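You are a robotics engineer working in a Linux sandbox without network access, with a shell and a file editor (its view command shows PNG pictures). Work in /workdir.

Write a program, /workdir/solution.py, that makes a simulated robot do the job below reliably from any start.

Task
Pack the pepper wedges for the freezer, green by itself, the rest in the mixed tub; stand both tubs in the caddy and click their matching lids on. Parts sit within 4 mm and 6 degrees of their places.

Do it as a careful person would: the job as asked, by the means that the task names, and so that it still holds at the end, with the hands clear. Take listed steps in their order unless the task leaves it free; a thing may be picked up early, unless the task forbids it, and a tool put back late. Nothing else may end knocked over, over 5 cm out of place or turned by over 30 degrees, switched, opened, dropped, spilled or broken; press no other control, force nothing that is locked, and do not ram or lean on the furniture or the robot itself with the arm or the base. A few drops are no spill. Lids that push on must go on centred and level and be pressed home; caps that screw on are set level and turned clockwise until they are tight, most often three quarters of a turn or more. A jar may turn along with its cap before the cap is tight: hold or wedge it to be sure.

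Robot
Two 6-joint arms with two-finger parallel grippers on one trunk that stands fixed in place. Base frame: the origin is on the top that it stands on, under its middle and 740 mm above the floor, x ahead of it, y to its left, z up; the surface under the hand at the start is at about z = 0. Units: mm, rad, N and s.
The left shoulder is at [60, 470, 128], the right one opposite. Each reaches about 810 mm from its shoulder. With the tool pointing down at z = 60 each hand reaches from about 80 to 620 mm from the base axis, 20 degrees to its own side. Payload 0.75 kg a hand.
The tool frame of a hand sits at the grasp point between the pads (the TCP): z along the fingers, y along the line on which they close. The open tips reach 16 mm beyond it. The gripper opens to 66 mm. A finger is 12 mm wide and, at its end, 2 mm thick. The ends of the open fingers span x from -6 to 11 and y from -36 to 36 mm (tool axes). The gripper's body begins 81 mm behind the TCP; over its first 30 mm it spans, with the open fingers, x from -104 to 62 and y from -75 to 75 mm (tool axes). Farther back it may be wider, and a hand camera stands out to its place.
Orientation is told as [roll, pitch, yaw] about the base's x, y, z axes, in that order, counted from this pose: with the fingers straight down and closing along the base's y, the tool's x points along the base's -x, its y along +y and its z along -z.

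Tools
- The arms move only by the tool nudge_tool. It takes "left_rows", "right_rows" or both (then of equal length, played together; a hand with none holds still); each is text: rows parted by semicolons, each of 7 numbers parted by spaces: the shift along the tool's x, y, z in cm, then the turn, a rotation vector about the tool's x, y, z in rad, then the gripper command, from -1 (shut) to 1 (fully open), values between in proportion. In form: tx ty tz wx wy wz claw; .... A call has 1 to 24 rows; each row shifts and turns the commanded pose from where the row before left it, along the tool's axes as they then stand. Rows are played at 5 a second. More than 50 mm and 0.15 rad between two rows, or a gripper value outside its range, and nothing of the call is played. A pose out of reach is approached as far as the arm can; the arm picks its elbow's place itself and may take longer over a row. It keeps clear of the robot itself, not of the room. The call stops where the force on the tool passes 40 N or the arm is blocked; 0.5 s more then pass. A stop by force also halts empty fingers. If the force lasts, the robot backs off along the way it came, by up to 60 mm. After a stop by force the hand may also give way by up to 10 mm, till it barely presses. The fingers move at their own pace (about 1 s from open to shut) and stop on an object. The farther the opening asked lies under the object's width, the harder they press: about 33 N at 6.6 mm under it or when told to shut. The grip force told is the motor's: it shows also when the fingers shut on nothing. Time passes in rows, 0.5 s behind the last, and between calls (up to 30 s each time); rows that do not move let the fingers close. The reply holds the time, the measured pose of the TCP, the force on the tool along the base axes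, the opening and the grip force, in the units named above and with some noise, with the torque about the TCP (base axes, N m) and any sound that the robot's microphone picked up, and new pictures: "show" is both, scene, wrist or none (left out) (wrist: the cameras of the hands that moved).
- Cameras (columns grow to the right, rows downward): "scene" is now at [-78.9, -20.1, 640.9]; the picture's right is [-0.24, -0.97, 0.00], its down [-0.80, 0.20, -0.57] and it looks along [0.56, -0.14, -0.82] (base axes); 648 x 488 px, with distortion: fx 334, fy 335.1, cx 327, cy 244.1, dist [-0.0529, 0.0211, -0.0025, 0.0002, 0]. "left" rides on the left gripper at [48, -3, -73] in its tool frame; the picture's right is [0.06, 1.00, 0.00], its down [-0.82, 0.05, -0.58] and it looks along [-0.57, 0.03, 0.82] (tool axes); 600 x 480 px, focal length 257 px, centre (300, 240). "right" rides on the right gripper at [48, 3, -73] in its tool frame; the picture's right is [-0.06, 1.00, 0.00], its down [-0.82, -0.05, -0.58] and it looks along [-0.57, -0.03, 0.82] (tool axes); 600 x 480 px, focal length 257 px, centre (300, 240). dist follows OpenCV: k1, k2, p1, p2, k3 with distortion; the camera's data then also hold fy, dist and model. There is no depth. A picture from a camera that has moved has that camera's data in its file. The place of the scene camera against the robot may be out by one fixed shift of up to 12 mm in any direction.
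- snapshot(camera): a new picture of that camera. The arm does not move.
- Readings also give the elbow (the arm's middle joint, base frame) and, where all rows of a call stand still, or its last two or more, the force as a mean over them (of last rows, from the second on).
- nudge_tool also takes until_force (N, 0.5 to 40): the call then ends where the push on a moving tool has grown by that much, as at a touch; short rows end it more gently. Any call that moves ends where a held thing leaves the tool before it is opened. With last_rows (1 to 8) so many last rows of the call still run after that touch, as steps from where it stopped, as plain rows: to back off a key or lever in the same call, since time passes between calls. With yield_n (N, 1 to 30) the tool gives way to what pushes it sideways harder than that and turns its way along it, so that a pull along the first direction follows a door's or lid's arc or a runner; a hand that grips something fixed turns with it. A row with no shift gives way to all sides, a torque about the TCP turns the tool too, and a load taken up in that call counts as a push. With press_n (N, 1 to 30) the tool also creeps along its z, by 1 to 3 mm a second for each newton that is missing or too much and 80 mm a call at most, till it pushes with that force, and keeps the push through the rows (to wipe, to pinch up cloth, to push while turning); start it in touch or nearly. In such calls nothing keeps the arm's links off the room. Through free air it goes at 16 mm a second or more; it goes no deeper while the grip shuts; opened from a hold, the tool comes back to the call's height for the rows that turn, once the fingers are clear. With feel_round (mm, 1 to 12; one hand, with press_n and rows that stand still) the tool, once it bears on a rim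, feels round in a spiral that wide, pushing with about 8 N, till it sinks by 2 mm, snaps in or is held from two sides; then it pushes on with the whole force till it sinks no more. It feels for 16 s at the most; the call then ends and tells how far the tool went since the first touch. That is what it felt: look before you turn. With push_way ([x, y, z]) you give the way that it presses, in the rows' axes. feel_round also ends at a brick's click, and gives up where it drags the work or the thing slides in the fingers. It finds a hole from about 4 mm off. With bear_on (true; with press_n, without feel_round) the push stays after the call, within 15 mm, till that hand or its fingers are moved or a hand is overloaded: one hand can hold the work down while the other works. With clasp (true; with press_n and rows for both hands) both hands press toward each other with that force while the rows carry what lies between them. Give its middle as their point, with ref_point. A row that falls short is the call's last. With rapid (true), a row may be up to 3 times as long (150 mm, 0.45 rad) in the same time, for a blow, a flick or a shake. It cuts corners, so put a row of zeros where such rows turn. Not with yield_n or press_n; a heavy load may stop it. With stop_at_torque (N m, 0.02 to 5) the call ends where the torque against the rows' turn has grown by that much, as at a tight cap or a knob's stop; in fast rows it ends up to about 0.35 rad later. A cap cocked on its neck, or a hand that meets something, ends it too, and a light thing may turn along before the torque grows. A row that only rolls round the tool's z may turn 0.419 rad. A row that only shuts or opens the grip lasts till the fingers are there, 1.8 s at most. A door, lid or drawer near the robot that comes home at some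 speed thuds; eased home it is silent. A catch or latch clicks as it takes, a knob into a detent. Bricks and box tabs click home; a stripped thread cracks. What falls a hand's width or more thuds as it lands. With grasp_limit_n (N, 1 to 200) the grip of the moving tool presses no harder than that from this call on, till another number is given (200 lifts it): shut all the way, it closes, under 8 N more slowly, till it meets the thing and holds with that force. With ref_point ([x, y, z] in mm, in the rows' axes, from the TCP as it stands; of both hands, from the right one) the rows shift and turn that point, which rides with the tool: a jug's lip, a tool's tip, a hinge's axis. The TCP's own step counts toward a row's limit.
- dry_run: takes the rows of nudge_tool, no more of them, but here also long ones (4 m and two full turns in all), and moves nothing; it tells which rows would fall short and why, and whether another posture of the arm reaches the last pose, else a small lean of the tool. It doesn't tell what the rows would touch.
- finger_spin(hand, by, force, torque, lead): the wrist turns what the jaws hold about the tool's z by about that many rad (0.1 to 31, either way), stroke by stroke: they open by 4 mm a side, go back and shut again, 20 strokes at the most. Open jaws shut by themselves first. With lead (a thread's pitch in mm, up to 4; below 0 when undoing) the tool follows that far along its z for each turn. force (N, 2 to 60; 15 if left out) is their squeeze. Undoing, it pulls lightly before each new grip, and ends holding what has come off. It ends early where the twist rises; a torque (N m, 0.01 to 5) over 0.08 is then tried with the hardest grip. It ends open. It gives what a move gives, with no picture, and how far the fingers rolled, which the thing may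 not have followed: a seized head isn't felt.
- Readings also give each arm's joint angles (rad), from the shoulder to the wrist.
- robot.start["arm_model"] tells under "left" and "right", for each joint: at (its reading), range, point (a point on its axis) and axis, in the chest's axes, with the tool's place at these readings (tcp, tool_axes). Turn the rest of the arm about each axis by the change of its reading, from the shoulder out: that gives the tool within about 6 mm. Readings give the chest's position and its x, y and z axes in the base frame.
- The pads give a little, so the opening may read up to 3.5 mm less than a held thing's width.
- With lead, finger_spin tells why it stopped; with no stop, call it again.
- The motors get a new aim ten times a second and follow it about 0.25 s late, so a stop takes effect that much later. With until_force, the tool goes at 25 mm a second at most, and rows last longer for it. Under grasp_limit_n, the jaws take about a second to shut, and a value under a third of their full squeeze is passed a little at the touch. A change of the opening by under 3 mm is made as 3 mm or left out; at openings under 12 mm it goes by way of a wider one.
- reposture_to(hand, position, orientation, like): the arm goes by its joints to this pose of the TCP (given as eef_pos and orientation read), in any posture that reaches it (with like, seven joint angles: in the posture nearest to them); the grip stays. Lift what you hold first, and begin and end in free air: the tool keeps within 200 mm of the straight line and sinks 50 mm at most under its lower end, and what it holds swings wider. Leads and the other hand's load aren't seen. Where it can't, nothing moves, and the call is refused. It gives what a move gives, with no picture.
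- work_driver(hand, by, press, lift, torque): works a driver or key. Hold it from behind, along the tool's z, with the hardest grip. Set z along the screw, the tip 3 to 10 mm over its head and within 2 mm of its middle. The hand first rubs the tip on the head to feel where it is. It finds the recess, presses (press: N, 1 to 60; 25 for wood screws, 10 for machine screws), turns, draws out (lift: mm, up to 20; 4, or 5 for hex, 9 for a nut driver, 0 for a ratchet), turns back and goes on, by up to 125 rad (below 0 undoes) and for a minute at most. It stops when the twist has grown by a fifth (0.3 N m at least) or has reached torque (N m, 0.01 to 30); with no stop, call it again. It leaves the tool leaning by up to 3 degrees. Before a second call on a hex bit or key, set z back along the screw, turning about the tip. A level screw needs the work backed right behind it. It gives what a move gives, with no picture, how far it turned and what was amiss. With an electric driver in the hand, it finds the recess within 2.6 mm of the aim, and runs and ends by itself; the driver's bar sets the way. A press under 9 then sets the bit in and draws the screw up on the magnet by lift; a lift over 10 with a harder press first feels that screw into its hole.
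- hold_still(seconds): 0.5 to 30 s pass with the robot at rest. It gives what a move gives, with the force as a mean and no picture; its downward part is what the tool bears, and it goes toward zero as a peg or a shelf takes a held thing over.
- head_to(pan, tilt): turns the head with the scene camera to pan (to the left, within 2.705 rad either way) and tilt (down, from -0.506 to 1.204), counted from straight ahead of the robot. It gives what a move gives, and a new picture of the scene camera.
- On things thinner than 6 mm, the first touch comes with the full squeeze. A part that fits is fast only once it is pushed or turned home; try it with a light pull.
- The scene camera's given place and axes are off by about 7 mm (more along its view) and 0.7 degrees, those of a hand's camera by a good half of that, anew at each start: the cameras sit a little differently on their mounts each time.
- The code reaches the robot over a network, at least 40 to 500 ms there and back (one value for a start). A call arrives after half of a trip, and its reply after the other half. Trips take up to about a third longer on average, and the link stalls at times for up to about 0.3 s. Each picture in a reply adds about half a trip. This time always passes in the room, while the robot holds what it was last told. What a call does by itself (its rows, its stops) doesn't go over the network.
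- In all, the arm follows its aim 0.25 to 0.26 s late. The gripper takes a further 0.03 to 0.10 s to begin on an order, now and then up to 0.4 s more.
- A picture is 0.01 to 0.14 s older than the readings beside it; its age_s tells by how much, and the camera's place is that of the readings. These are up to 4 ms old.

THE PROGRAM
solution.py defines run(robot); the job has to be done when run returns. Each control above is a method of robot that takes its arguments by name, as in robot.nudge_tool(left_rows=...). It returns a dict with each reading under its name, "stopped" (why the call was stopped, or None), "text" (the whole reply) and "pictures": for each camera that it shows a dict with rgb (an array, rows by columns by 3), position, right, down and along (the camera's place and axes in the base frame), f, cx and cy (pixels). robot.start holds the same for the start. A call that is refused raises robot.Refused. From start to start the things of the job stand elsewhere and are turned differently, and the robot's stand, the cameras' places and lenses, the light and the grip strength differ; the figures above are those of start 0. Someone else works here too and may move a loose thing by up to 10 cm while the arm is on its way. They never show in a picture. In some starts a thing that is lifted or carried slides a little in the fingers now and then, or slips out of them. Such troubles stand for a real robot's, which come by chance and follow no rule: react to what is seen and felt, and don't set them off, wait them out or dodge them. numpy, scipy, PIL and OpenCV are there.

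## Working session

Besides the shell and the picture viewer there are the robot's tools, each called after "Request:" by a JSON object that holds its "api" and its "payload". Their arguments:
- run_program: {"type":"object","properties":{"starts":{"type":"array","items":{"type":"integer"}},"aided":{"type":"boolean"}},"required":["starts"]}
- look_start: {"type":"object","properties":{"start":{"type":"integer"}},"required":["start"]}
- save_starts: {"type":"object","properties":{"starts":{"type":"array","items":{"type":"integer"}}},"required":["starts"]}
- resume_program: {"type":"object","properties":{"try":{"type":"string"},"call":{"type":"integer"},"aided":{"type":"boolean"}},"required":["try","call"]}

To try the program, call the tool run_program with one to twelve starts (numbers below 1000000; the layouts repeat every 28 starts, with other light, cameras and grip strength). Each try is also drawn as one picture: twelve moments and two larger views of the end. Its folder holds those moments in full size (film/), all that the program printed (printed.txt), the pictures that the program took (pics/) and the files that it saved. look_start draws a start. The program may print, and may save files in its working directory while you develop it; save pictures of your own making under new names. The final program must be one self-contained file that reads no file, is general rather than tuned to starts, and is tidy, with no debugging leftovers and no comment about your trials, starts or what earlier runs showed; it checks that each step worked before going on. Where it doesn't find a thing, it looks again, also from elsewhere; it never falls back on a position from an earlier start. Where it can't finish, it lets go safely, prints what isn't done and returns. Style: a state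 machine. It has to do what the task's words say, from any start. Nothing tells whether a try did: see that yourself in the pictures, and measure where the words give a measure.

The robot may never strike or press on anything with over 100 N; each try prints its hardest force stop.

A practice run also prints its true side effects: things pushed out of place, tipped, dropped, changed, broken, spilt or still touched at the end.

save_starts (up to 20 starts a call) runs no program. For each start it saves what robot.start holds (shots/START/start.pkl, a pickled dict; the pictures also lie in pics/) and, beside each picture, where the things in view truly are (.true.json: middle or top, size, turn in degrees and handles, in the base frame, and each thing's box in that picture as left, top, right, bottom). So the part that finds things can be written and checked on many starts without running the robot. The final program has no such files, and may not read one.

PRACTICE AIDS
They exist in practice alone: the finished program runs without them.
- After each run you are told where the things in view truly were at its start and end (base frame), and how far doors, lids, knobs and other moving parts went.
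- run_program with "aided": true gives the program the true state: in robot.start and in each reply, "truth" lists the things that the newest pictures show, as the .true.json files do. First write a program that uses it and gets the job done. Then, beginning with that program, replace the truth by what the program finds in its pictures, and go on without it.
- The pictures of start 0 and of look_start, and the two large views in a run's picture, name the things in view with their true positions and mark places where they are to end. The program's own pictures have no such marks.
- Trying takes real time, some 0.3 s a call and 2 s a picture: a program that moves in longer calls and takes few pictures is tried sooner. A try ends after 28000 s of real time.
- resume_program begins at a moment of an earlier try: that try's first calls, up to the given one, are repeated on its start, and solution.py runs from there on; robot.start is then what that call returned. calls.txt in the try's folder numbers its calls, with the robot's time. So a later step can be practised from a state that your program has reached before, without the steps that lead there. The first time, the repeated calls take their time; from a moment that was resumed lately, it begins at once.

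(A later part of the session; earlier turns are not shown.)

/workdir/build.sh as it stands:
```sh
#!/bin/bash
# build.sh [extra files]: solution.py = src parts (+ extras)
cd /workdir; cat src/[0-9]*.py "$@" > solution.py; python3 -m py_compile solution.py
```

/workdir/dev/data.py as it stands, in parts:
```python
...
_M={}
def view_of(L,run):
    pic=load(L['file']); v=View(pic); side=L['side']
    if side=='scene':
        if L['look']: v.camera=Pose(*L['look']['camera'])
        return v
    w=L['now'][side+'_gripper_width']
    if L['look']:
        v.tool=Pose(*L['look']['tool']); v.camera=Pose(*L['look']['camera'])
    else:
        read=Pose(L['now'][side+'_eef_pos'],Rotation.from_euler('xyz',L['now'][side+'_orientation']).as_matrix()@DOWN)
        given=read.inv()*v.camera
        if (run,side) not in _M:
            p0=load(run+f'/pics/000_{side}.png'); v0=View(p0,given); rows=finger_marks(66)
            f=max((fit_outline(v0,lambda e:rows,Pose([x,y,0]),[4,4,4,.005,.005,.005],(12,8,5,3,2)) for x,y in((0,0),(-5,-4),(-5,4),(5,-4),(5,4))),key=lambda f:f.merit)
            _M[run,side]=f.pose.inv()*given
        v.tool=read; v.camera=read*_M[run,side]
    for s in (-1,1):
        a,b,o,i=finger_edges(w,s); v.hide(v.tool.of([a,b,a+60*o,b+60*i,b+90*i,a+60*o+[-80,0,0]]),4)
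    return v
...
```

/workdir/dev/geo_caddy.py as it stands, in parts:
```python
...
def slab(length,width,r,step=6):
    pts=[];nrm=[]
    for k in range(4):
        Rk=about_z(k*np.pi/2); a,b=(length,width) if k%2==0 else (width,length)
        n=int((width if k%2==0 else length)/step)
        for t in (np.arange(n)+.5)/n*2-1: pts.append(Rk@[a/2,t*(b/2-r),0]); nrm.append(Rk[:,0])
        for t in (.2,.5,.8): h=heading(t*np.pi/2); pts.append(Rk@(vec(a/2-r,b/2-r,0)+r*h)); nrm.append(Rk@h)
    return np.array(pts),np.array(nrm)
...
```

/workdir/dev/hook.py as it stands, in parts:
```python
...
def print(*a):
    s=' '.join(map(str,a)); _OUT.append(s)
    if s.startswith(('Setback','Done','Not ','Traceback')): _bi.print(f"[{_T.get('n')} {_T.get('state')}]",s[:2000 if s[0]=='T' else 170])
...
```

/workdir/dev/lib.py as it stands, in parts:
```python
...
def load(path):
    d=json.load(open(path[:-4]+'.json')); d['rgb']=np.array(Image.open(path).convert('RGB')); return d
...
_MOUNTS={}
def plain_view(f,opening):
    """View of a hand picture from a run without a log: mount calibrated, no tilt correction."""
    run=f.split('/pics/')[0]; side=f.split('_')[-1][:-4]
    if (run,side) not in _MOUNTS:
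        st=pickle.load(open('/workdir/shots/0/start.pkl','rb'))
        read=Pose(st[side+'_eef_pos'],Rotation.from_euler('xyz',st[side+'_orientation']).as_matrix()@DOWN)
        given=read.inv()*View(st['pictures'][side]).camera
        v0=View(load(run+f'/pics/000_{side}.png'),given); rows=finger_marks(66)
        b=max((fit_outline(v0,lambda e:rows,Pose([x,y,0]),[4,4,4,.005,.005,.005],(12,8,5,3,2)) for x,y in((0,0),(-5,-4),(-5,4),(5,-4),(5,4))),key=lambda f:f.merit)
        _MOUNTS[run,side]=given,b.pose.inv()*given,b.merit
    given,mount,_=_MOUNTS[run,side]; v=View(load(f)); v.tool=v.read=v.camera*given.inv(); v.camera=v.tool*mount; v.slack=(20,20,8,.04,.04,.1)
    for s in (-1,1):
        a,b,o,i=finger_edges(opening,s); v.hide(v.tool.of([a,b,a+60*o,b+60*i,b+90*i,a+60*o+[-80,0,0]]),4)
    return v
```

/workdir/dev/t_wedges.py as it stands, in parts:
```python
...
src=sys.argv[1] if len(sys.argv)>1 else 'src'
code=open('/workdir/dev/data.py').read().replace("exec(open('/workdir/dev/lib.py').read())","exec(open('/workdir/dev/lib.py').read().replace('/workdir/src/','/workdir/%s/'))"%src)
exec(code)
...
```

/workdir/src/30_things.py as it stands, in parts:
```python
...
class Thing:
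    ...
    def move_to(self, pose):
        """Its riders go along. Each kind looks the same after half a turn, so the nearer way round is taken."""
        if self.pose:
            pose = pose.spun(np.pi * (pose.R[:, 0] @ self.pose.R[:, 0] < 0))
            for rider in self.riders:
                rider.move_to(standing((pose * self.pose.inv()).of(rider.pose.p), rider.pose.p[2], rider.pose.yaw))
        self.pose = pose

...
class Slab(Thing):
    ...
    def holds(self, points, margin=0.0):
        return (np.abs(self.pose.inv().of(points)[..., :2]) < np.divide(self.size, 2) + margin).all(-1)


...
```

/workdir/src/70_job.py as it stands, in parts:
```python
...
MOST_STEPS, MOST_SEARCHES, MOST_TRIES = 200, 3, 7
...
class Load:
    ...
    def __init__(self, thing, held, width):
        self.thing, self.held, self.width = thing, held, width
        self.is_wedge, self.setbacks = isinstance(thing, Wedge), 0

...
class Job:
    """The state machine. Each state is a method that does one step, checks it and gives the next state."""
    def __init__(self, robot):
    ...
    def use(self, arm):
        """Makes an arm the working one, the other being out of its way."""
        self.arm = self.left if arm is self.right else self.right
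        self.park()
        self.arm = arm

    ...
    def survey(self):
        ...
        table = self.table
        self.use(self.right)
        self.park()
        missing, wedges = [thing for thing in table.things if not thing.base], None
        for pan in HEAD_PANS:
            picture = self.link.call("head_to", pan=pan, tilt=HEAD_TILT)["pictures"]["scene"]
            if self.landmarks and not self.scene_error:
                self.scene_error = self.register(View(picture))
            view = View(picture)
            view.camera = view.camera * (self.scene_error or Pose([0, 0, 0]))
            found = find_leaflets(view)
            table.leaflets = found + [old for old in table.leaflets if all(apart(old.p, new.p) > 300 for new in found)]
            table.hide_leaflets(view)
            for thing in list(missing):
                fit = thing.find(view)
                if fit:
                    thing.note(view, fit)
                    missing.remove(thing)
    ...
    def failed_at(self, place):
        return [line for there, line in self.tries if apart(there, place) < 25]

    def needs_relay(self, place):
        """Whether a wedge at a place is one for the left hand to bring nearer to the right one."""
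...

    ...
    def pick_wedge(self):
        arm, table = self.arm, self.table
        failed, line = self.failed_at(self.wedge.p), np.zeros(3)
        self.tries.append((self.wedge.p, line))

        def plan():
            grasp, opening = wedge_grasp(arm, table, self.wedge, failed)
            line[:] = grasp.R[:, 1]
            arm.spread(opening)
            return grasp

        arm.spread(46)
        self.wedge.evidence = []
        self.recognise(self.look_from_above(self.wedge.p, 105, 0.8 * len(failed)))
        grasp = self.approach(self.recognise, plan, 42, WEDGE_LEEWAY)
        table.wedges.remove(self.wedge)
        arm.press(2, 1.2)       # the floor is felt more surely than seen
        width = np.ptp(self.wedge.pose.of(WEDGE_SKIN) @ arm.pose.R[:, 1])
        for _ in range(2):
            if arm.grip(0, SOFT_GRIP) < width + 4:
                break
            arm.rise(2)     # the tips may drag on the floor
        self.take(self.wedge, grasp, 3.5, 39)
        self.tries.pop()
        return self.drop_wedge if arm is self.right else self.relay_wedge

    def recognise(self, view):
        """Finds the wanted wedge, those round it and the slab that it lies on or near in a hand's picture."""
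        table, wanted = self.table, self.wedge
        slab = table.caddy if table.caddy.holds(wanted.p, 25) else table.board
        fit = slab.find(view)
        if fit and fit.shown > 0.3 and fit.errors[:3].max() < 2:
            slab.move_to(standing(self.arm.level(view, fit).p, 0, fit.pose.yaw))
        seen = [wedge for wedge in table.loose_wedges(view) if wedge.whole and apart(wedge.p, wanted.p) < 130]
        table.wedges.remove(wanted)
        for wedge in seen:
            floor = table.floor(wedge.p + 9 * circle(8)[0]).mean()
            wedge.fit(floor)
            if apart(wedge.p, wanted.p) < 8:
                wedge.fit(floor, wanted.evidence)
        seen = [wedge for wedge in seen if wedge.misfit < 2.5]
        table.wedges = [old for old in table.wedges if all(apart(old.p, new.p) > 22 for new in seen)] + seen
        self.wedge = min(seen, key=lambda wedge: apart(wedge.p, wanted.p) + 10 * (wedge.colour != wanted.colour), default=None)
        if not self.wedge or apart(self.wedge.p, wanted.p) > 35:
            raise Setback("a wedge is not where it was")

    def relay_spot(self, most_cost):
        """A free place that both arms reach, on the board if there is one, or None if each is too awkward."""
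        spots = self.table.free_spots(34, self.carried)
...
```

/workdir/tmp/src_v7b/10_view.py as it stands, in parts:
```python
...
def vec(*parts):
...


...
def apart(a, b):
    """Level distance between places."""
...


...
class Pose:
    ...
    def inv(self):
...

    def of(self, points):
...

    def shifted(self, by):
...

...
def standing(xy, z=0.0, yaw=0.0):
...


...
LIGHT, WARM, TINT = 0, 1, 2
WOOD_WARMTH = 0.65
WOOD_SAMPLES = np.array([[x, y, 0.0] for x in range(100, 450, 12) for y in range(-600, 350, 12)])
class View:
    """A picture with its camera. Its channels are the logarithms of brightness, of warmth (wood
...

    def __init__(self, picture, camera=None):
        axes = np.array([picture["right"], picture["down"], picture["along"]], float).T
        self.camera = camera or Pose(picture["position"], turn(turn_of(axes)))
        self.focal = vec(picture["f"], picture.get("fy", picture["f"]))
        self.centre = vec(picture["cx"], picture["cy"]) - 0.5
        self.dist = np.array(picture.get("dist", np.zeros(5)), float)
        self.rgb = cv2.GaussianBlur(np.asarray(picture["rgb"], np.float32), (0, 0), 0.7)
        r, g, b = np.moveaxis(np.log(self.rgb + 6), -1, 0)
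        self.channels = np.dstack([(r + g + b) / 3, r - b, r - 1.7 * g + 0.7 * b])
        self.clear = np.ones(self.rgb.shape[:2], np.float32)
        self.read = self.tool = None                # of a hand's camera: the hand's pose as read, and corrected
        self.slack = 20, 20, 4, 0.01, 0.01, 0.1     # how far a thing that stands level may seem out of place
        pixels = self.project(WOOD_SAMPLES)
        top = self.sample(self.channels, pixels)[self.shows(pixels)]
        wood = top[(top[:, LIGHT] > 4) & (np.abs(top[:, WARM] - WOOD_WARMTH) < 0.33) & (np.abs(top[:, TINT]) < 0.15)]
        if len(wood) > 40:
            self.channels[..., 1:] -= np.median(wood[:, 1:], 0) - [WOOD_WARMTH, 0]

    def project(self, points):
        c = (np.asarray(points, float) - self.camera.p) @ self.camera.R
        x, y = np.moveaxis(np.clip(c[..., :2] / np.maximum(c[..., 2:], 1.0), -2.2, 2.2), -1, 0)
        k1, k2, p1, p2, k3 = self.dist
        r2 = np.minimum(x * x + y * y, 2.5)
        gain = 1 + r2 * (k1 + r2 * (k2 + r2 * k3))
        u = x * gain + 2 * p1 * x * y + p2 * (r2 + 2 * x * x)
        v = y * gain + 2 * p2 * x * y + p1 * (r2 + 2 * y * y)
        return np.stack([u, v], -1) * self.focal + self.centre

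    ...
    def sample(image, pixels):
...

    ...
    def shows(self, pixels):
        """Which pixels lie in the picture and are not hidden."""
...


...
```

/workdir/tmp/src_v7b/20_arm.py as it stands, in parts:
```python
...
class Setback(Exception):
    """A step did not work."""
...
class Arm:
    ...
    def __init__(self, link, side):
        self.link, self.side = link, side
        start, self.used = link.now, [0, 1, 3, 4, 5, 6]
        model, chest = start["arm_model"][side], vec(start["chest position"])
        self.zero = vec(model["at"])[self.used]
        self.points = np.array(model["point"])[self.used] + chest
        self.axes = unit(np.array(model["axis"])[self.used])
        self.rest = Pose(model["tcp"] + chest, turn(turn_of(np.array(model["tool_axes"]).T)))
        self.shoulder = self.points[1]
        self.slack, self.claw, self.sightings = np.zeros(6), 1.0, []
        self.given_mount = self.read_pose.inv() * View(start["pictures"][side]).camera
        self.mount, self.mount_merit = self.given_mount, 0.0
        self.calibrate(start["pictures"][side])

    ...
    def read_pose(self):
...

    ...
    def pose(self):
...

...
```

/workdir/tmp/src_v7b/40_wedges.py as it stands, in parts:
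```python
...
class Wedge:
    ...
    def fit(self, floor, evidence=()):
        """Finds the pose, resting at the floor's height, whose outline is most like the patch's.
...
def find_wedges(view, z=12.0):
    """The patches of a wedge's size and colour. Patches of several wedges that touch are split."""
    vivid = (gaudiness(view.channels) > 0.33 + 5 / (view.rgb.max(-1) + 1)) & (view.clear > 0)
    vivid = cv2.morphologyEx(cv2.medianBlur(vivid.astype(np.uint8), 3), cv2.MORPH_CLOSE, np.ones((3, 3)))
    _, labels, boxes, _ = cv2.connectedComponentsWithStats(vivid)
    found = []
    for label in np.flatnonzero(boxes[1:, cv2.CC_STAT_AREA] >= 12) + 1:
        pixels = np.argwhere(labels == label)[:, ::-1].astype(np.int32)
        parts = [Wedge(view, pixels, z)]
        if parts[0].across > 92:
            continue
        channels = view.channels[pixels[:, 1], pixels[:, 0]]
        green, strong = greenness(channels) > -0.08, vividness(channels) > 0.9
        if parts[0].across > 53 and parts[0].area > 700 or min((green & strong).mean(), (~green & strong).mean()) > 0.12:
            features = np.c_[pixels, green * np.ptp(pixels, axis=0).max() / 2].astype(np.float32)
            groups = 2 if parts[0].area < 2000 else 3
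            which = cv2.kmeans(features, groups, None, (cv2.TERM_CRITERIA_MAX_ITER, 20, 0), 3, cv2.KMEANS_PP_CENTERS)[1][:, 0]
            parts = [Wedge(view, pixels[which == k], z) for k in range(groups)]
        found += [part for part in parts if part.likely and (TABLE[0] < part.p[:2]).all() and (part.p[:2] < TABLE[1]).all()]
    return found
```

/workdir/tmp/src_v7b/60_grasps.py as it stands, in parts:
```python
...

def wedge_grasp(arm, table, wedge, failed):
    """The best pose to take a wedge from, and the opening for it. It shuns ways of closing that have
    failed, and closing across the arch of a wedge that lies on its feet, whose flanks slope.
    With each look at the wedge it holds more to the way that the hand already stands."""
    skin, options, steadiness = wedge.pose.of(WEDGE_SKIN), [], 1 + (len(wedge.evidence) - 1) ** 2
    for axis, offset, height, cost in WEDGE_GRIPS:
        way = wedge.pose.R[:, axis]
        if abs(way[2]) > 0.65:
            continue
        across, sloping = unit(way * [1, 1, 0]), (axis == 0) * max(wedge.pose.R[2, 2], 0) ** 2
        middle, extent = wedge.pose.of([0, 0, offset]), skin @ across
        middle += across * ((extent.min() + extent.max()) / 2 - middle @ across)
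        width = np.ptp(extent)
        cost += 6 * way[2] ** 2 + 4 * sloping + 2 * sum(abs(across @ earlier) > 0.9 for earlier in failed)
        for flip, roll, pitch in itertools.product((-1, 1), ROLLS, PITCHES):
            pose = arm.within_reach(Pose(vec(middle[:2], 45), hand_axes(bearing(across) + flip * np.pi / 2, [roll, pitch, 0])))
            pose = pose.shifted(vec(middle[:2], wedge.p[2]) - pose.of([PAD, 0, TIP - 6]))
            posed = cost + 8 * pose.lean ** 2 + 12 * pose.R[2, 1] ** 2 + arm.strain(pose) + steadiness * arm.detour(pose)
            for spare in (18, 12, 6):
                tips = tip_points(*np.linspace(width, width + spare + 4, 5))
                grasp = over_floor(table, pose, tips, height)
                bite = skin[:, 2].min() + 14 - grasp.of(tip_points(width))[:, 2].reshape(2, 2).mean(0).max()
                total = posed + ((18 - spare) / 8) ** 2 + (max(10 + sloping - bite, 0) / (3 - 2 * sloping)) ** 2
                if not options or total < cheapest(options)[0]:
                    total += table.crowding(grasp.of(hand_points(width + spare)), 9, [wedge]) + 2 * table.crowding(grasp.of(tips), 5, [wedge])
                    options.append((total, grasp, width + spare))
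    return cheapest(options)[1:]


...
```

View /workdir/tmp/a.png

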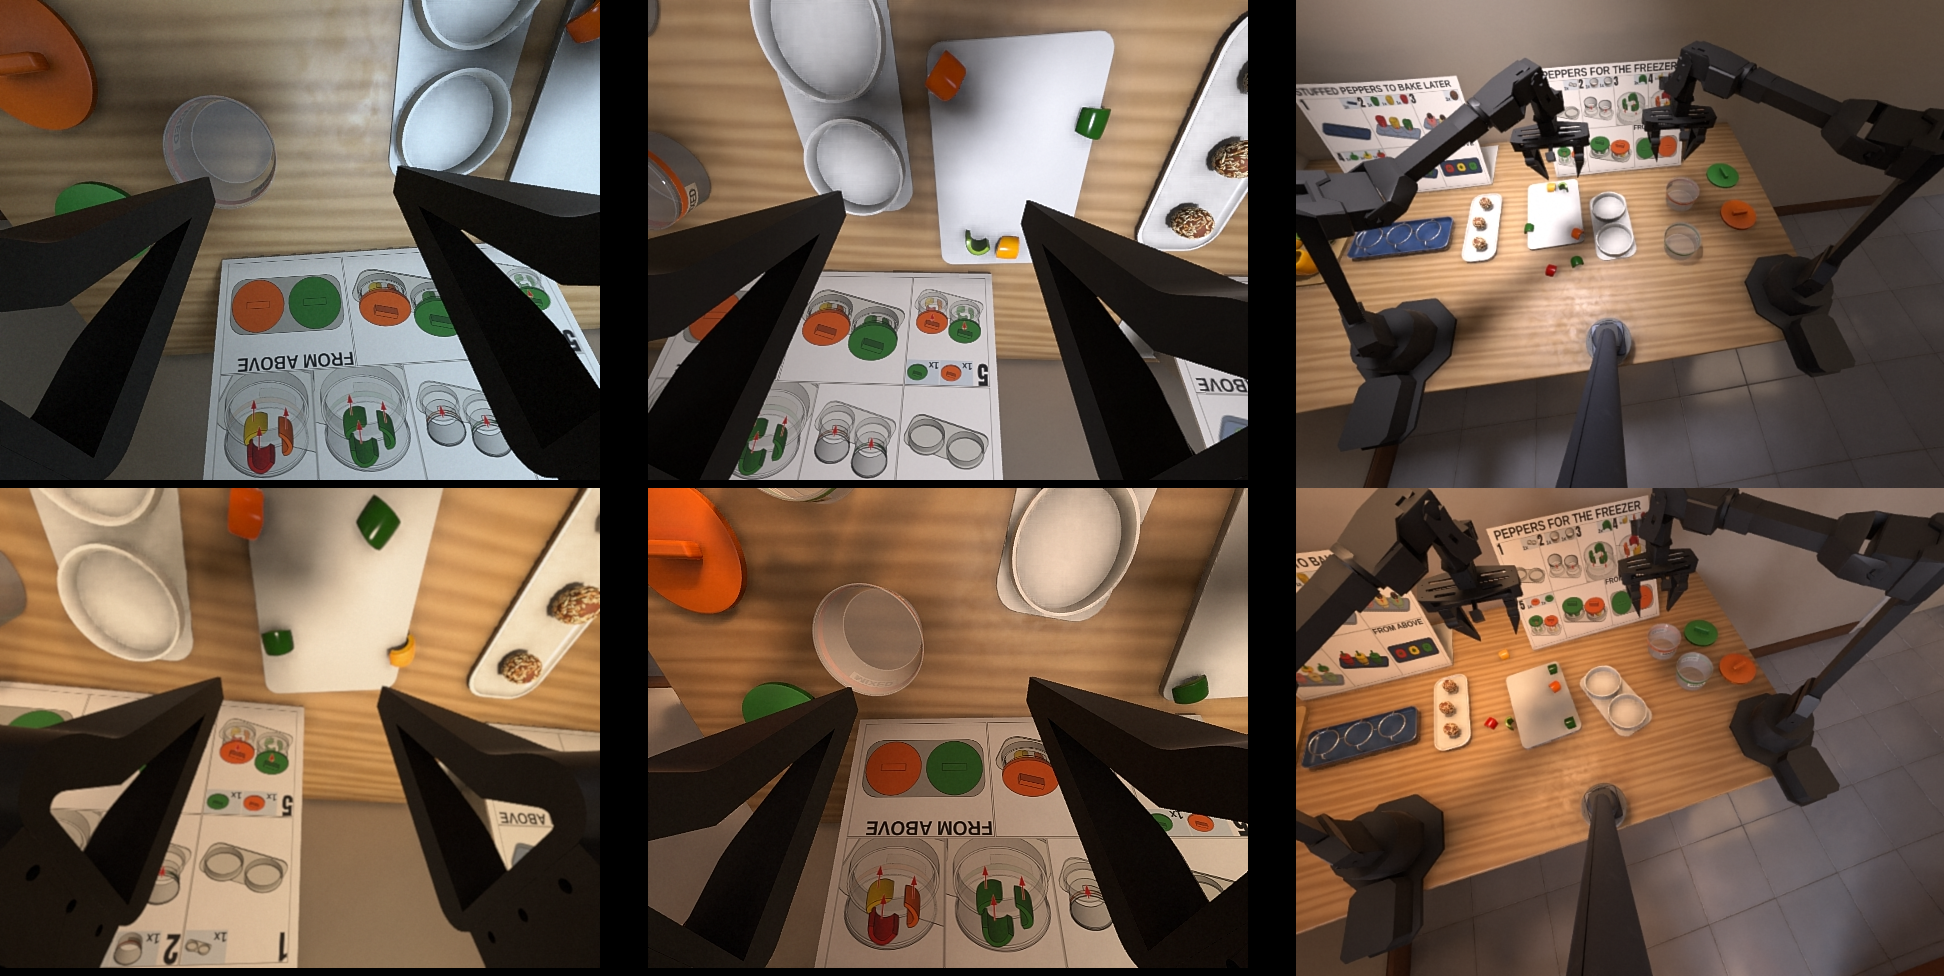

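```bash
cd /workdir; python3 - <<'EOF'
p='src/10_view.py'; s=open(p).read()
s=s.replace("def __init__(self, picture, camera=None):","def __init__(self, picture, camera=None, wood=None):")
old=s[s.index("        pixels = self.project(WOOD_SAMPLES)"):s.index("    def project(self, points):")]
s=s.replace(old,'''        self.wood = self.wood_colour(wood)
        self.channels[..., 1:] -= self.wood - [WOOD_WARMTH, 0]

    def wood_colour(self, known):
        """The warmth and tint of the bare top: near those known for this camera, or else of its warmest large part."""
        pixels = self.project(WOOD_SAMPLES)
        top = self.sample(self.channels, pixels)[self.shows(pixels)]
        top = top[(top[:, LIGHT] > 4) & (np.abs(top[:, TINT]) < 0.2), 1:]
        if known is None:
            known = vec(np.percentile(top[:, 0], 80) if len(top) > 100 else WOOD_WARMTH, 0)
        wood = top[np.abs(top[:, 0] - known[0]) < 0.24]
        return np.median(wood, 0) if len(wood) > 40 else known

''')
open(p,'w').write(s)
p='src/20_arm.py'; s=open(p).read()
s=s.replace('''        self.given_mount = self.read_pose.inv() * View(start["pictures"][side]).camera
''','''        first = View(start["pictures"][side])
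        self.given_mount, self.wood = self.read_pose.inv() * first.camera, first.wood
''')
s=s.replace("        view = View(picture)\n        view.read","        view = View(picture, wood=self.wood)\n        view.read")
open(p,'w').write(s)
p='src/40_wedges.py'; s=open(p).read()
s=s.replace('''    found = []
    for label in np.flatnonzero(boxes[1:, cv2.CC_STAT_AREA] >= 12) + 1:''','''    found, areas = [], boxes[1:, cv2.CC_STAT_AREA]
    for label in np.flatnonzero((areas >= 12) & (areas < 30000)) + 1:''')
open(p,'w').write(s)
p='src/60_grasps.py'; s=open(p).read()
s=s.replace("def wedge_grasp(arm, table, wedge, failed):","def wedge_grasp(arm, table, wedge, failed, earlier_plans):")
s=s.replace("With each look at the wedge it holds more","With each new plan it holds more")
s=s.replace("1 + (len(wedge.evidence) - 1) ** 2","1 + earlier_plans ** 2")
open(p,'w').write(s)
p='src/70_job.py'; s=open(p).read()
s=s.replace("failed, line = self.failed_at(self.wedge.p), np.zeros(3)","failed, line, plans = self.failed_at(self.wedge.p), np.zeros(3), itertools.count()")
s=s.replace("wedge_grasp(arm, table, self.wedge, failed)","wedge_grasp(arm, table, self.wedge, failed, next(plans))")
s=s.replace('''        if fit and fit.shown > 0.3 and fit.errors[:3].max() < 2:
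            slab.move_to''','''        slab_shows = fit and fit.shown > 0.3 and fit.errors[:3].max() < 2
        if slab_shows:
            slab.move_to''')
s=s.replace("if apart(wedge.p, wanted.p) < 8:","if apart(wedge.p, wanted.p) < 13:")
s=s.replace('''            raise Setback("a wedge is not where it was")
''','''            raise Setback("a wedge is not where it was")
        if not slab_shows and len(self.wedge.evidence) > 1 and slab.pose and slab.holds(wanted.p, 40):
            slab.move_to(slab.pose.shifted((self.wedge.p - wanted.p) * [1, 1, 0]))      # both seem shifted alike
''')
open(p,'w').write(s)
p='dev/data.py'; s=open(p).read()
s=s.replace("    pic=load(L['file']); v=View(pic); side=L['side']\n","    side=L['side']; pic=load(L['file'])\n    if ('w',run,side) not in _M: _M['w',run,side]=View(load(run+f'/pics/000_{side}.png')).wood\n    v=View(pic,wood=None if side=='scene' else _M['w',run,side])\n")
open(p,'w').write(s)
p='dev/lib.py'; s=open(p).read()
s=s.replace("given.inv()*given","given.inv()*given").replace("_MOUNTS[run,side]=given,b.pose.inv()*given,b.merit","_MOUNTS[run,side]=given,b.pose.inv()*given,View(load(run+f'/pics/000_{side}.png')).wood").replace("given,mount,_=_MOUNTS[run,side]; v=View(load(f))","given,mount,wood=_MOUNTS[run,side]; v=View(load(f),wood=wood)")
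open(p,'w').write(s)
EOF
cat > dev/t_cast5.py <<'EOF'
exec(open('/workdir/dev/lib.py').read())
res=pickle.load(open('tmp/cast.pkl','rb')); D=[]; out=[]
for run,side,R in res:
    w0=View(load(R[0][0])).wood
    for f,w in R[1:]:
        new=View(load(f),wood=None if side=='scene' else w0).wood; old=np.median(w,0) if len(w)>40 else vec(.65,0)
        D.append(np.r_[new-old,new-w0]); 
        if abs(new[0]-old[0])>.07: out.append((f[5:],round(float(old[0]),2),round(float(new[0]),2),round(float(w0[0]),2)))
D=np.array(D)
for k in range(4): print(np.percentile(D[:,k],[0,.5,1,5,50,95,99,99.5,100]))
print(len(out)); 
for o in out[:70]: print(o)
EOF
python3 dev/t_cast5.py; cat dev/t_wedges.py
```

```text
[-0.41 -0.12 -0.05 -0.    0.    0.04  0.08  0.1   0.19]
[-0.06 -0.03 -0.02 -0.01 -0.    0.    0.01  0.01  0.06]
[-0.14 -0.11 -0.1  -0.07  0.    0.06  0.08  0.09  0.12]
[-0.08 -0.06 -0.05 -0.04 -0.01  0.01  0.02  0.02  0.05]
75
('020_start11/pics/316_right.png', 0.6, 0.77, 0.75)
('020_start6/pics/125_right.png', 0.63, 0.7, 0.76)
('020_start6/pics/238_right.png', 0.69, 0.76, 0.76)
('021_start11/pics/275_right.png', 0.61, 0.78, 0.75)
('021_start12/pics/032_right.png', 0.6, 0.69, 0.7)
('022_start12/pics/032_right.png', 0.61, 0.68, 0.7)
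('022_start18/pics/111_left.png', 0.45, 0.53, 0.63)
('022_start18/pics/113_left.png', 0.56, 0.65, 0.63)
('022_start18/pics/185_right.png', 0.59, 0.78, 0.72)
('022_start18/pics/203_right.png', 0.57, 0.76, 0.72)
('022_start18/pics/289_right.png', 0.65, 0.72, 0.72)
('022_start18/pics/295_right.png', 0.65, 0.72, 0.72)
('022_start21/pics/265_left.png', 0.65, 0.54, 0.54)
('022_start21/pics/267_left.png', 0.65, 0.54, 0.54)
('025_start24/pics/145_left.png', 0.66, 0.74, 0.7)
('025_start24/pics/149_left.png', 0.65, 0.75, 0.7)
('025_start24/pics/201_left.png', 0.57, 0.71, 0.7)
('025_start24/pics/015_right.png', 0.66, 0.74, 0.74)
('025_start24/pics/248_right.png', 0.66, 0.74, 0.74)
('025_start24/pics/301_right.png', 0.65, 0.72, 0.74)
('026_start2000/pics/015_right.png', 0.53, 0.63, 0.7)
('026_start2000/pics/275_right.png', 0.54, 0.61, 0.7)
('026_start2001/pics/268_right.png', 0.63, 0.77, 0.77)
('026_start2002/pics/168_left.png', 0.77, 0.86, 0.83)
('026_start2002/pics/033_right.png', 0.64, 0.74, 0.77)
('026_start2002/pics/039_right.png', 0.65, 0.72, 0.77)
('026_start2002/pics/083_right.png', 0.62, 0.73, 0.77)
('026_start2002/pics/157_right.png', 0.66, 0.74, 0.77)
('026_start2002/pics/216_right.png', 0.58, 0.69, 0.77)
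('026_start2002/pics/230_right.png', 0.64, 0.72, 0.77)
('026_start2002/pics/232_right.png', 0.64, 0.71, 0.77)
('026_start2004/pics/046_left.png', 0.65, 0.82, 0.82)
('026_start2004/pics/086_left.png', 0.65, 0.75, 0.82)
('026_start2004/pics/021_right.png', 0.76, 0.85, 0.75)
('026_start2004/pics/023_right.png', 0.71, 0.83, 0.75)
('026_start2004/pics/065_right.png', 0.74, 0.85, 0.75)
('026_start2004/pics/068_right.png', 0.72, 0.87, 0.75)
('026_start2004/pics/124_right.png', 0.75, 0.85, 0.75)
('026_start2004/pics/126_right.png', 0.77, 0.87, 0.75)
('026_start2004/pics/143_right.png', 0.78, 0.86, 0.75)
('026_start2004/pics/145_right.png', 0.77, 0.85, 0.75)
('026_start2004/pics/199_right.png', 0.75, 0.86, 0.75)
('026_start2004/pics/202_right.png', 0.77, 0.87, 0.75)
('026_start2004/pics/234_right.png', 0.75, 0.83, 0.75)
('026_start2004/pics/239_right.png', 0.77, 0.84, 0.75)
('026_start2004/pics/258_right.png', 0.75, 0.82, 0.75)
('026_start2004/pics/274_right.png', 0.66, 0.76, 0.75)
('026_start2004/pics/004_scene.png', 0.86, 0.94, 0.94)
('026_start2004/pics/018_scene.png', 0.86, 0.95, 0.94)
('026_start2004/pics/237_scene.png', 0.86, 0.95, 0.94)
('026_start2004/pics/260_scene.png', 0.88, 0.95, 0.94)
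('027_start2006/pics/039_left.png', 0.65, 0.58, 0.58)
('027_start2006/pics/042_left.png', 0.65, 0.58, 0.58)
('027_start2006/pics/306_right.png', 0.65, 0.53, 0.53)
('027_start2009/pics/169_left.png', 0.65, 0.47, 0.47)
('027_start2009/pics/209_left.png', 0.65, 0.47, 0.47)
('027_start2009/pics/211_left.png', 0.65, 0.47, 0.47)
('027_start2009/pics/015_right.png', 0.65, 0.24, 0.35)
('027_start2009/pics/121_right.png', 0.65, 0.26, 0.35)
('027_start2009/pics/126_right.png', 0.45, 0.26, 0.35)
('027_start2009/pics/160_right.png', 0.43, 0.27, 0.35)
('027_start2009/pics/165_right.png', 0.65, 0.24, 0.35)
('027_start2009/pics/237_right.png', 0.45, 0.27, 0.35)
('027_start2009/pics/243_right.png', 0.65, 0.24, 0.35)
('027_start2009/pics/272_right.png', 0.65, 0.25, 0.35)
('027_start2009/pics/274_right.png', 0.65, 0.26, 0.35)
('027_start2009/pics/285_right.png', 0.65, 0.24, 0.35)
('027_start2009/pics/316_right.png', 0.65, 0.25, 0.35)
('027_start2009/pics/320_right.png', 0.65, 0.28, 0.35)
('027_start2009/pics/343_right.png', 0.41, 0.33, 0.35)
"""recall of wedges in stored pictures: python3 dev/t_wedges.py [srcdir]"""
import sys
sys.path.insert(0,'/workdir/dev')
src=sys.argv[1] if len(sys.argv)>1 else 'src'
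code=open('/workdir/dev/data.py').read().replace("exec(open('/workdir/dev/lib.py').read())","exec(open('/workdir/dev/lib.py').read().replace('/workdir/src/','/workdir/%s/'))"%src)
exec(code)
import collections
N=collections.Counter(); bad=[]; areas=collections.defaultdict(list)
def judge(tag,f,v,T,W,scene):
    TW=[t for t in T if 'pepper wedge' in t['name']]
    tubs=[t for t in T if 'tub' in t['name']]
    for t in TW:
        if any(apart(t['centre'],u['centre'])<55 for u in tubs) or t['centre'][2]>30: continue
        px=v.project(vec(t['centre'])+np.r_[[[0,0,0]],22*circle(8)[0]])
        if not v.shows(px).all() or not scene and apart(t['centre'],v.camera.p)>170: continue
        if (v.sample(v.rgb,px)[1:].max(-1)<55).sum()>1: continue   # behind a hand
        c=t['name'].split()[0]; near=[w for w in W if apart(w.p,t['centre'])<(38 if scene else 30) and (w.colour==GREEN)==(c=='green')]
        N[tag,c,'n']+=1
        if not near: N[tag,c,'miss']+=1; bad.append((f,c,t['centre']))
        else:
            w=min(near,key=lambda w:apart(w.p,t['centre']))
            if t['foot_top_z'][1]-t['foot_top_z'][0]<17: areas[tag,c].append(w.area)
            if not scene:
                w.fit(t['foot_top_z'][0]); areas[tag+' misfit',c].append(w.misfit)
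    for w in W:
        if all(apart(w.p,t['centre'])>40 for t in TW) and (scene or w.whole and all(apart(w.p,u['centre'])>45 for u in tubs) and apart(w.p,v.camera.p)<170 and w.p[0]<430): N[tag,'false','n']+=1; bad.append((f,'false '+w.colour,np.round(w.p)))
def scene(tag,f,T):
    v=View(load(f)); tb=Table([vec(60,470,128),vec(60,-470,128)]); tb.leaflets=find_leaflets(v); tb.hide_leaflets(v)
    for th in tb.things:
        fit=th.find(v); N[tag,th.name,'n']+=1
        if fit: th.note(v,fit)
        else: N[tag,th.name,'miss']+=1
    judge(tag,f,v,T,[w for w in tb.loose_wedges(v) if tb.lies_on_top(v,w)],True)
for s in sorted(os.listdir('shots'),key=int):
    scene('start scene',f'shots/{s}/pics/000_scene.png',json.load(open(f'shots/{s}/pics/000_scene.true.json'))['things'])
    f=f'shots/{s}/pics/000_left.png'; v=View(load(f)); judge('start hand',f,v,json.load(open(f[:-4]+'.true.json'))['things'],find_wedges(v),False)
for run in sorted(glob.glob('runs/0[12][0-9]_start*')):
    if int(run[5:8])<19 or not os.path.exists(run+'/log.pkl'): continue
    Ls=looks(run); n=int(run.split('start')[1])
    if os.path.exists(f'shots/{n}'): scene('run scene',Ls[0]['file'],json.load(open(f'shots/{n}/pics/000_scene.true.json'))['things'])
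    for L in Ls:
        if L['state']=='pick_wedge' and L['truth']: v=view_of(L,run); judge('run hand',L['file'],v,L['truth'],find_wedges(v),False)
for k in sorted({k[:2] for k in N}): 
    a=areas.get(k); m=areas.get((k[0]+' misfit',k[1]))
    print(k,N[k+('n',)],'miss',N[k+('miss',)],a and np.percentile(a,[0,5,50,95]).round(),m and np.percentile(m,[50,95,100]))
for b in bad: print(*b)
```

```bash
cd /workdir; time python3 dev/t_wedges.py 2>&1 | cut -c1-170 | tail -60
```

```text
('run hand', 'false') 1 miss 0 None None
('run hand', 'green') 453 miss 0 [401. 607. 707. 804.] [0.46 0.78 6.71]
('run hand', 'orange') 164 miss 0 [557. 645. 799. 842.] [0.45 0.7  1.26]
('run hand', 'red') 168 miss 1 [555. 652. 759. 832.] [0.42 0.64 1.4 ]
('run hand', 'yellow') 172 miss 0 [540. 664. 751. 818.] [0.47 0.68 0.94]
('run scene', 'board') 31 miss 0 None None
('run scene', 'caddy') 31 miss 0 None None
('run scene', 'green') 92 miss 0 [293. 445. 553. 676.] None
('run scene', 'green tub') 31 miss 0 None None
('run scene', "green tub's lid") 31 miss 4 None None
('run scene', 'mixed tub') 31 miss 0 None None
('run scene', "mixed tub's lid") 31 miss 0 None None
('run scene', 'orange') 31 miss 0 [454. 491. 579. 668.] None
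('run scene', 'red') 31 miss 0 [636. 659. 729. 842.] None
('run scene', 'yellow') 30 miss 0 [345. 387. 715. 845.] None
('start hand', 'green') 94 miss 1 [581. 590. 690. 764.] [0.49 1.12 3.9 ]
('start hand', 'orange') 50 miss 0 [436. 696. 759. 829.] [0.39 0.66 1.16]
('start hand', 'red') 10 miss 0 [678. 685. 781. 808.] [0.4  0.81 0.99]
('start hand', 'yellow') 34 miss 0 [563. 593. 680. 736.] [0.52 0.83 1.12]
('start scene', 'board') 68 miss 0 None None
('start scene', 'caddy') 68 miss 0 None None
('start scene', 'false') 1 miss 0 None None
('start scene', 'green') 185 miss 0 [336. 450. 569. 661.] None
('start scene', 'green tub') 68 miss 0 None None
('start scene', "green tub's lid") 68 miss 4 None None
('start scene', 'mixed tub') 68 miss 0 None None
('start scene', "mixed tub's lid") 68 miss 0 None None
('start scene', 'orange') 68 miss 0 [388. 469. 587. 669.] None
('start scene', 'red') 68 miss 0 [609. 641. 698. 811.] None
('start scene', 'yellow') 62 miss 1 [224. 394. 604. 798.] None
shots/5/pics/000_scene.png yellow [465.0, 83.0, 18.0]
shots/1014/pics/000_left.png green [325.0, 144.0, 23.0]
shots/1022/pics/000_scene.png false green [601.  73.  12.]
runs/022_start21/pics/127_right.png red [225.0, 39.0, 15.0]
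runs/028_start1009/pics/166_right.png false mixed [ 219. -103.   12.]
real	2m12.772s
user	2m12.998s
sys	0m0.963s
```

```bash
cd /workdir; cat > dev/t_x.py <<'EOF'
exec(open('/workdir/dev/lib.py').read())
for s in range(28):
    T=json.load(open(f'shots/{s}/pics/000_scene.true.json'))['things']
    b=[t for t in T if 'white chopping' in t['name']][0]; B=standing(b['centre'],0,np.radians(b['yaw']))
    W=[t for t in T if 'pepper wedge' in t['name']]; out=[]
    for w in W:
        q=np.abs(B.inv().of(vec(w['centre']))[:2]); 
        d=min(norm(np.maximum(q-sz,0))+min((q-sz).max(),0) for sz in ([vec(120,80)] if False else [vec(*b['size'][:2])/2]))
        if -12<d<27 or w['centre'][0]>480: out.append((w['name'][0],int(d),w['centre'],w['yaw']))
    print(s,b['size'],out)
EOF
python3 dev/t_x.py; ./build.sh dev/hook.py
```

```text
0 [160.0, 240.0, 10.0] [('g', 2, [204.0, 3.0, 12.0], -147.0), ('r', 23, [156.0, 138.0, 8.0], 143.0)]
1 [160.0, 240.0, 10.0] [('y', 17, [460.0, 144.0, 8.0], -88.0)]
2 [160.0, 240.0, 10.0] [('g', -7, [429.0, 35.0, 18.0], -178.0)]
3 [160.0, 240.0, 10.0] [('g', -1, [378.0, -13.0, 13.0], -110.0)]
4 [160.0, 240.0, 10.0] []
5 [160.0, 240.0, 10.0] [('r', -5, [275.0, 153.0, 18.0], -154.0), ('y', -11, [465.0, 83.0, 18.0], 45.0)]
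6 [160.0, 240.0, 10.0] [('r', 7, [270.0, 192.0, 13.0], -97.0)]
7 [160.0, 240.0, 10.0] [('g', 6, [471.0, -20.0, 13.0], -136.0), ('r', 15, [260.0, 154.0, 8.0], -60.0), ('o', -11, [353.0, 0.0, 18.0], 45.0)]
8 [160.0, 240.0, 10.0] [('y', -5, [390.0, 186.0, 18.0], -142.0)]
9 [160.0, 240.0, 10.0] []
10 [160.0, 240.0, 10.0] [('g', 12, [118.0, 119.0, 12.0], 19.0), ('r', -3, [139.0, 179.0, 13.0], 149.0), ('o', -3, [203.0, 25.0, 12.0], 88.0), ('y', 8, [381.0, 132.0, 12.0], -45.0)]
11 [160.0, 240.0, 10.0] [('g', 3, [309.0, 193.0, 12.0], 123.0), ('r', 1, [253.0, 188.0, 13.0], -116.0), ('y', 15, [354.0, 207.0, 12.0], -117.0)]
12 [160.0, 240.0, 10.0] [('y', 117, [495.0, 124.0, 8.0], 170.0)]
13 [160.0, 240.0, 10.0] [('g', -5, [174.0, 88.0, 18.0], 52.0), ('y', 17, [428.0, 190.0, 8.0], 12.0)]
14 [160.0, 240.0, 10.0] [('o', -3, [295.0, 15.0, 18.0], 172.0), ('y', 0, [394.0, 190.0, 15.0], 133.0)]
15 [160.0, 240.0, 10.0] []
16 [160.0, 240.0, 10.0] [('g', 17, [280.0, 183.0, 13.0], -9.0), ('y', 88, [525.0, 174.0, 8.0], -168.0)]
17 [160.0, 240.0, 10.0] [('g', 136, [500.0, -62.0, 8.0], 166.0), ('o', -10, [216.0, 17.0, 18.0], -73.0)]
18 [160.0, 240.0, 10.0] [('g', 18, [242.0, 125.0, 8.0], 124.0), ('y', 24, [523.0, 190.0, 8.0], 153.0)]
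19 [160.0, 240.0, 10.0] [('g', 17, [231.0, 2.0, 11.0], -95.0), ('g', 10, [325.0, -1.0, 11.0], 7.0), ('y', 94, [488.0, 164.0, 8.0], -47.0)]
20 [160.0, 240.0, 10.0] [('r', -11, [246.0, 179.0, 18.0], 18.0), ('y', -6, [419.0, 166.0, 18.0], 12.0)]
21 [160.0, 240.0, 10.0] [('g', -3, [342.0, 198.0, 13.0], 85.0), ('y', -27, [486.0, 130.0, 18.0], -4.0)]
22 [160.0, 240.0, 10.0] [('g', 16, [363.0, 57.0, 8.0], 117.0), ('r', 6, [96.0, 115.0, 13.0], 34.0), ('y', 0, [278.0, 219.0, 13.0], -61.0)]
23 [160.0, 240.0, 10.0] [('g', 25, [178.0, 110.0, 8.0], -10.0), ('g', 14, [268.0, 199.0, 8.0], 6.0), ('g', 5, [367.0, 19.0, 12.0], -73.0), ('r', -9, [217.0, 174.0, 18.0], 161.0), ('y', 22, [388.0, 207.0, 8.0], 20.0)]
24 [160.0, 240.0, 10.0] [('g', -3, [206.0, 99.0, 18.0], 132.0), ('g', 21, [343.0, 206.0, 8.0], 13.0), ('g', 21, [464.0, 123.0, 8.0], -55.0)]
25 [160.0, 240.0, 10.0] [('g', 101, [485.0, -20.0, 8.0], -54.0), ('o', -9, [250.0, 71.0, 18.0], 41.0)]
26 [160.0, 240.0, 10.0] [('g', -8, [188.0, 53.0, 18.0], -113.0), ('o', 16, [308.0, 36.0, 11.0], 23.0), ('y', 91, [491.0, 116.0, 8.0], 4.0)]
27 [160.0, 240.0, 10.0] [('g', 21, [325.0, -71.0, 8.0], 128.0), ('r', -3, [166.0, 41.0, 13.0], 145.0), ('y', 17, [422.0, 94.0, 13.0], -72.0)]
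```

```bash
cd /workdir; cat > dev/only_hard.py <<'EOF'


# ===== dev: only the wedges at the board's edge, then stop =====
_choose=Job.choose
def _hard(self):
    tb=self.table
    def d(w):
        q=np.abs(tb.board.pose.inv().of(w.p)[:2])-vec(120,80); return norm(np.maximum(q,0))+min(q.max(),0)
    hard=[w for w in tb.wedges if (_LO<d(w)<30 or w.p[0]>480) and all(apart(w.p,s)>30 for s in self.handovers) and len(self.failed_at(w.p))<MOST_TRIES]
    if not hard: _bi.print('left over',[w.p for w in tb.wedges if len(self.failed_at(w.p))]); return None
    self.wedge=hard[0]; self.use(self.left if self.needs_relay(self.wedge.p) else self.right); return self.pick_wedge
Job.choose=_hard; Job.report=lambda self:None; _LO=8
EOF
./build.sh dev/hook.py dev/only_hard.py
```

```text
(no output)
```

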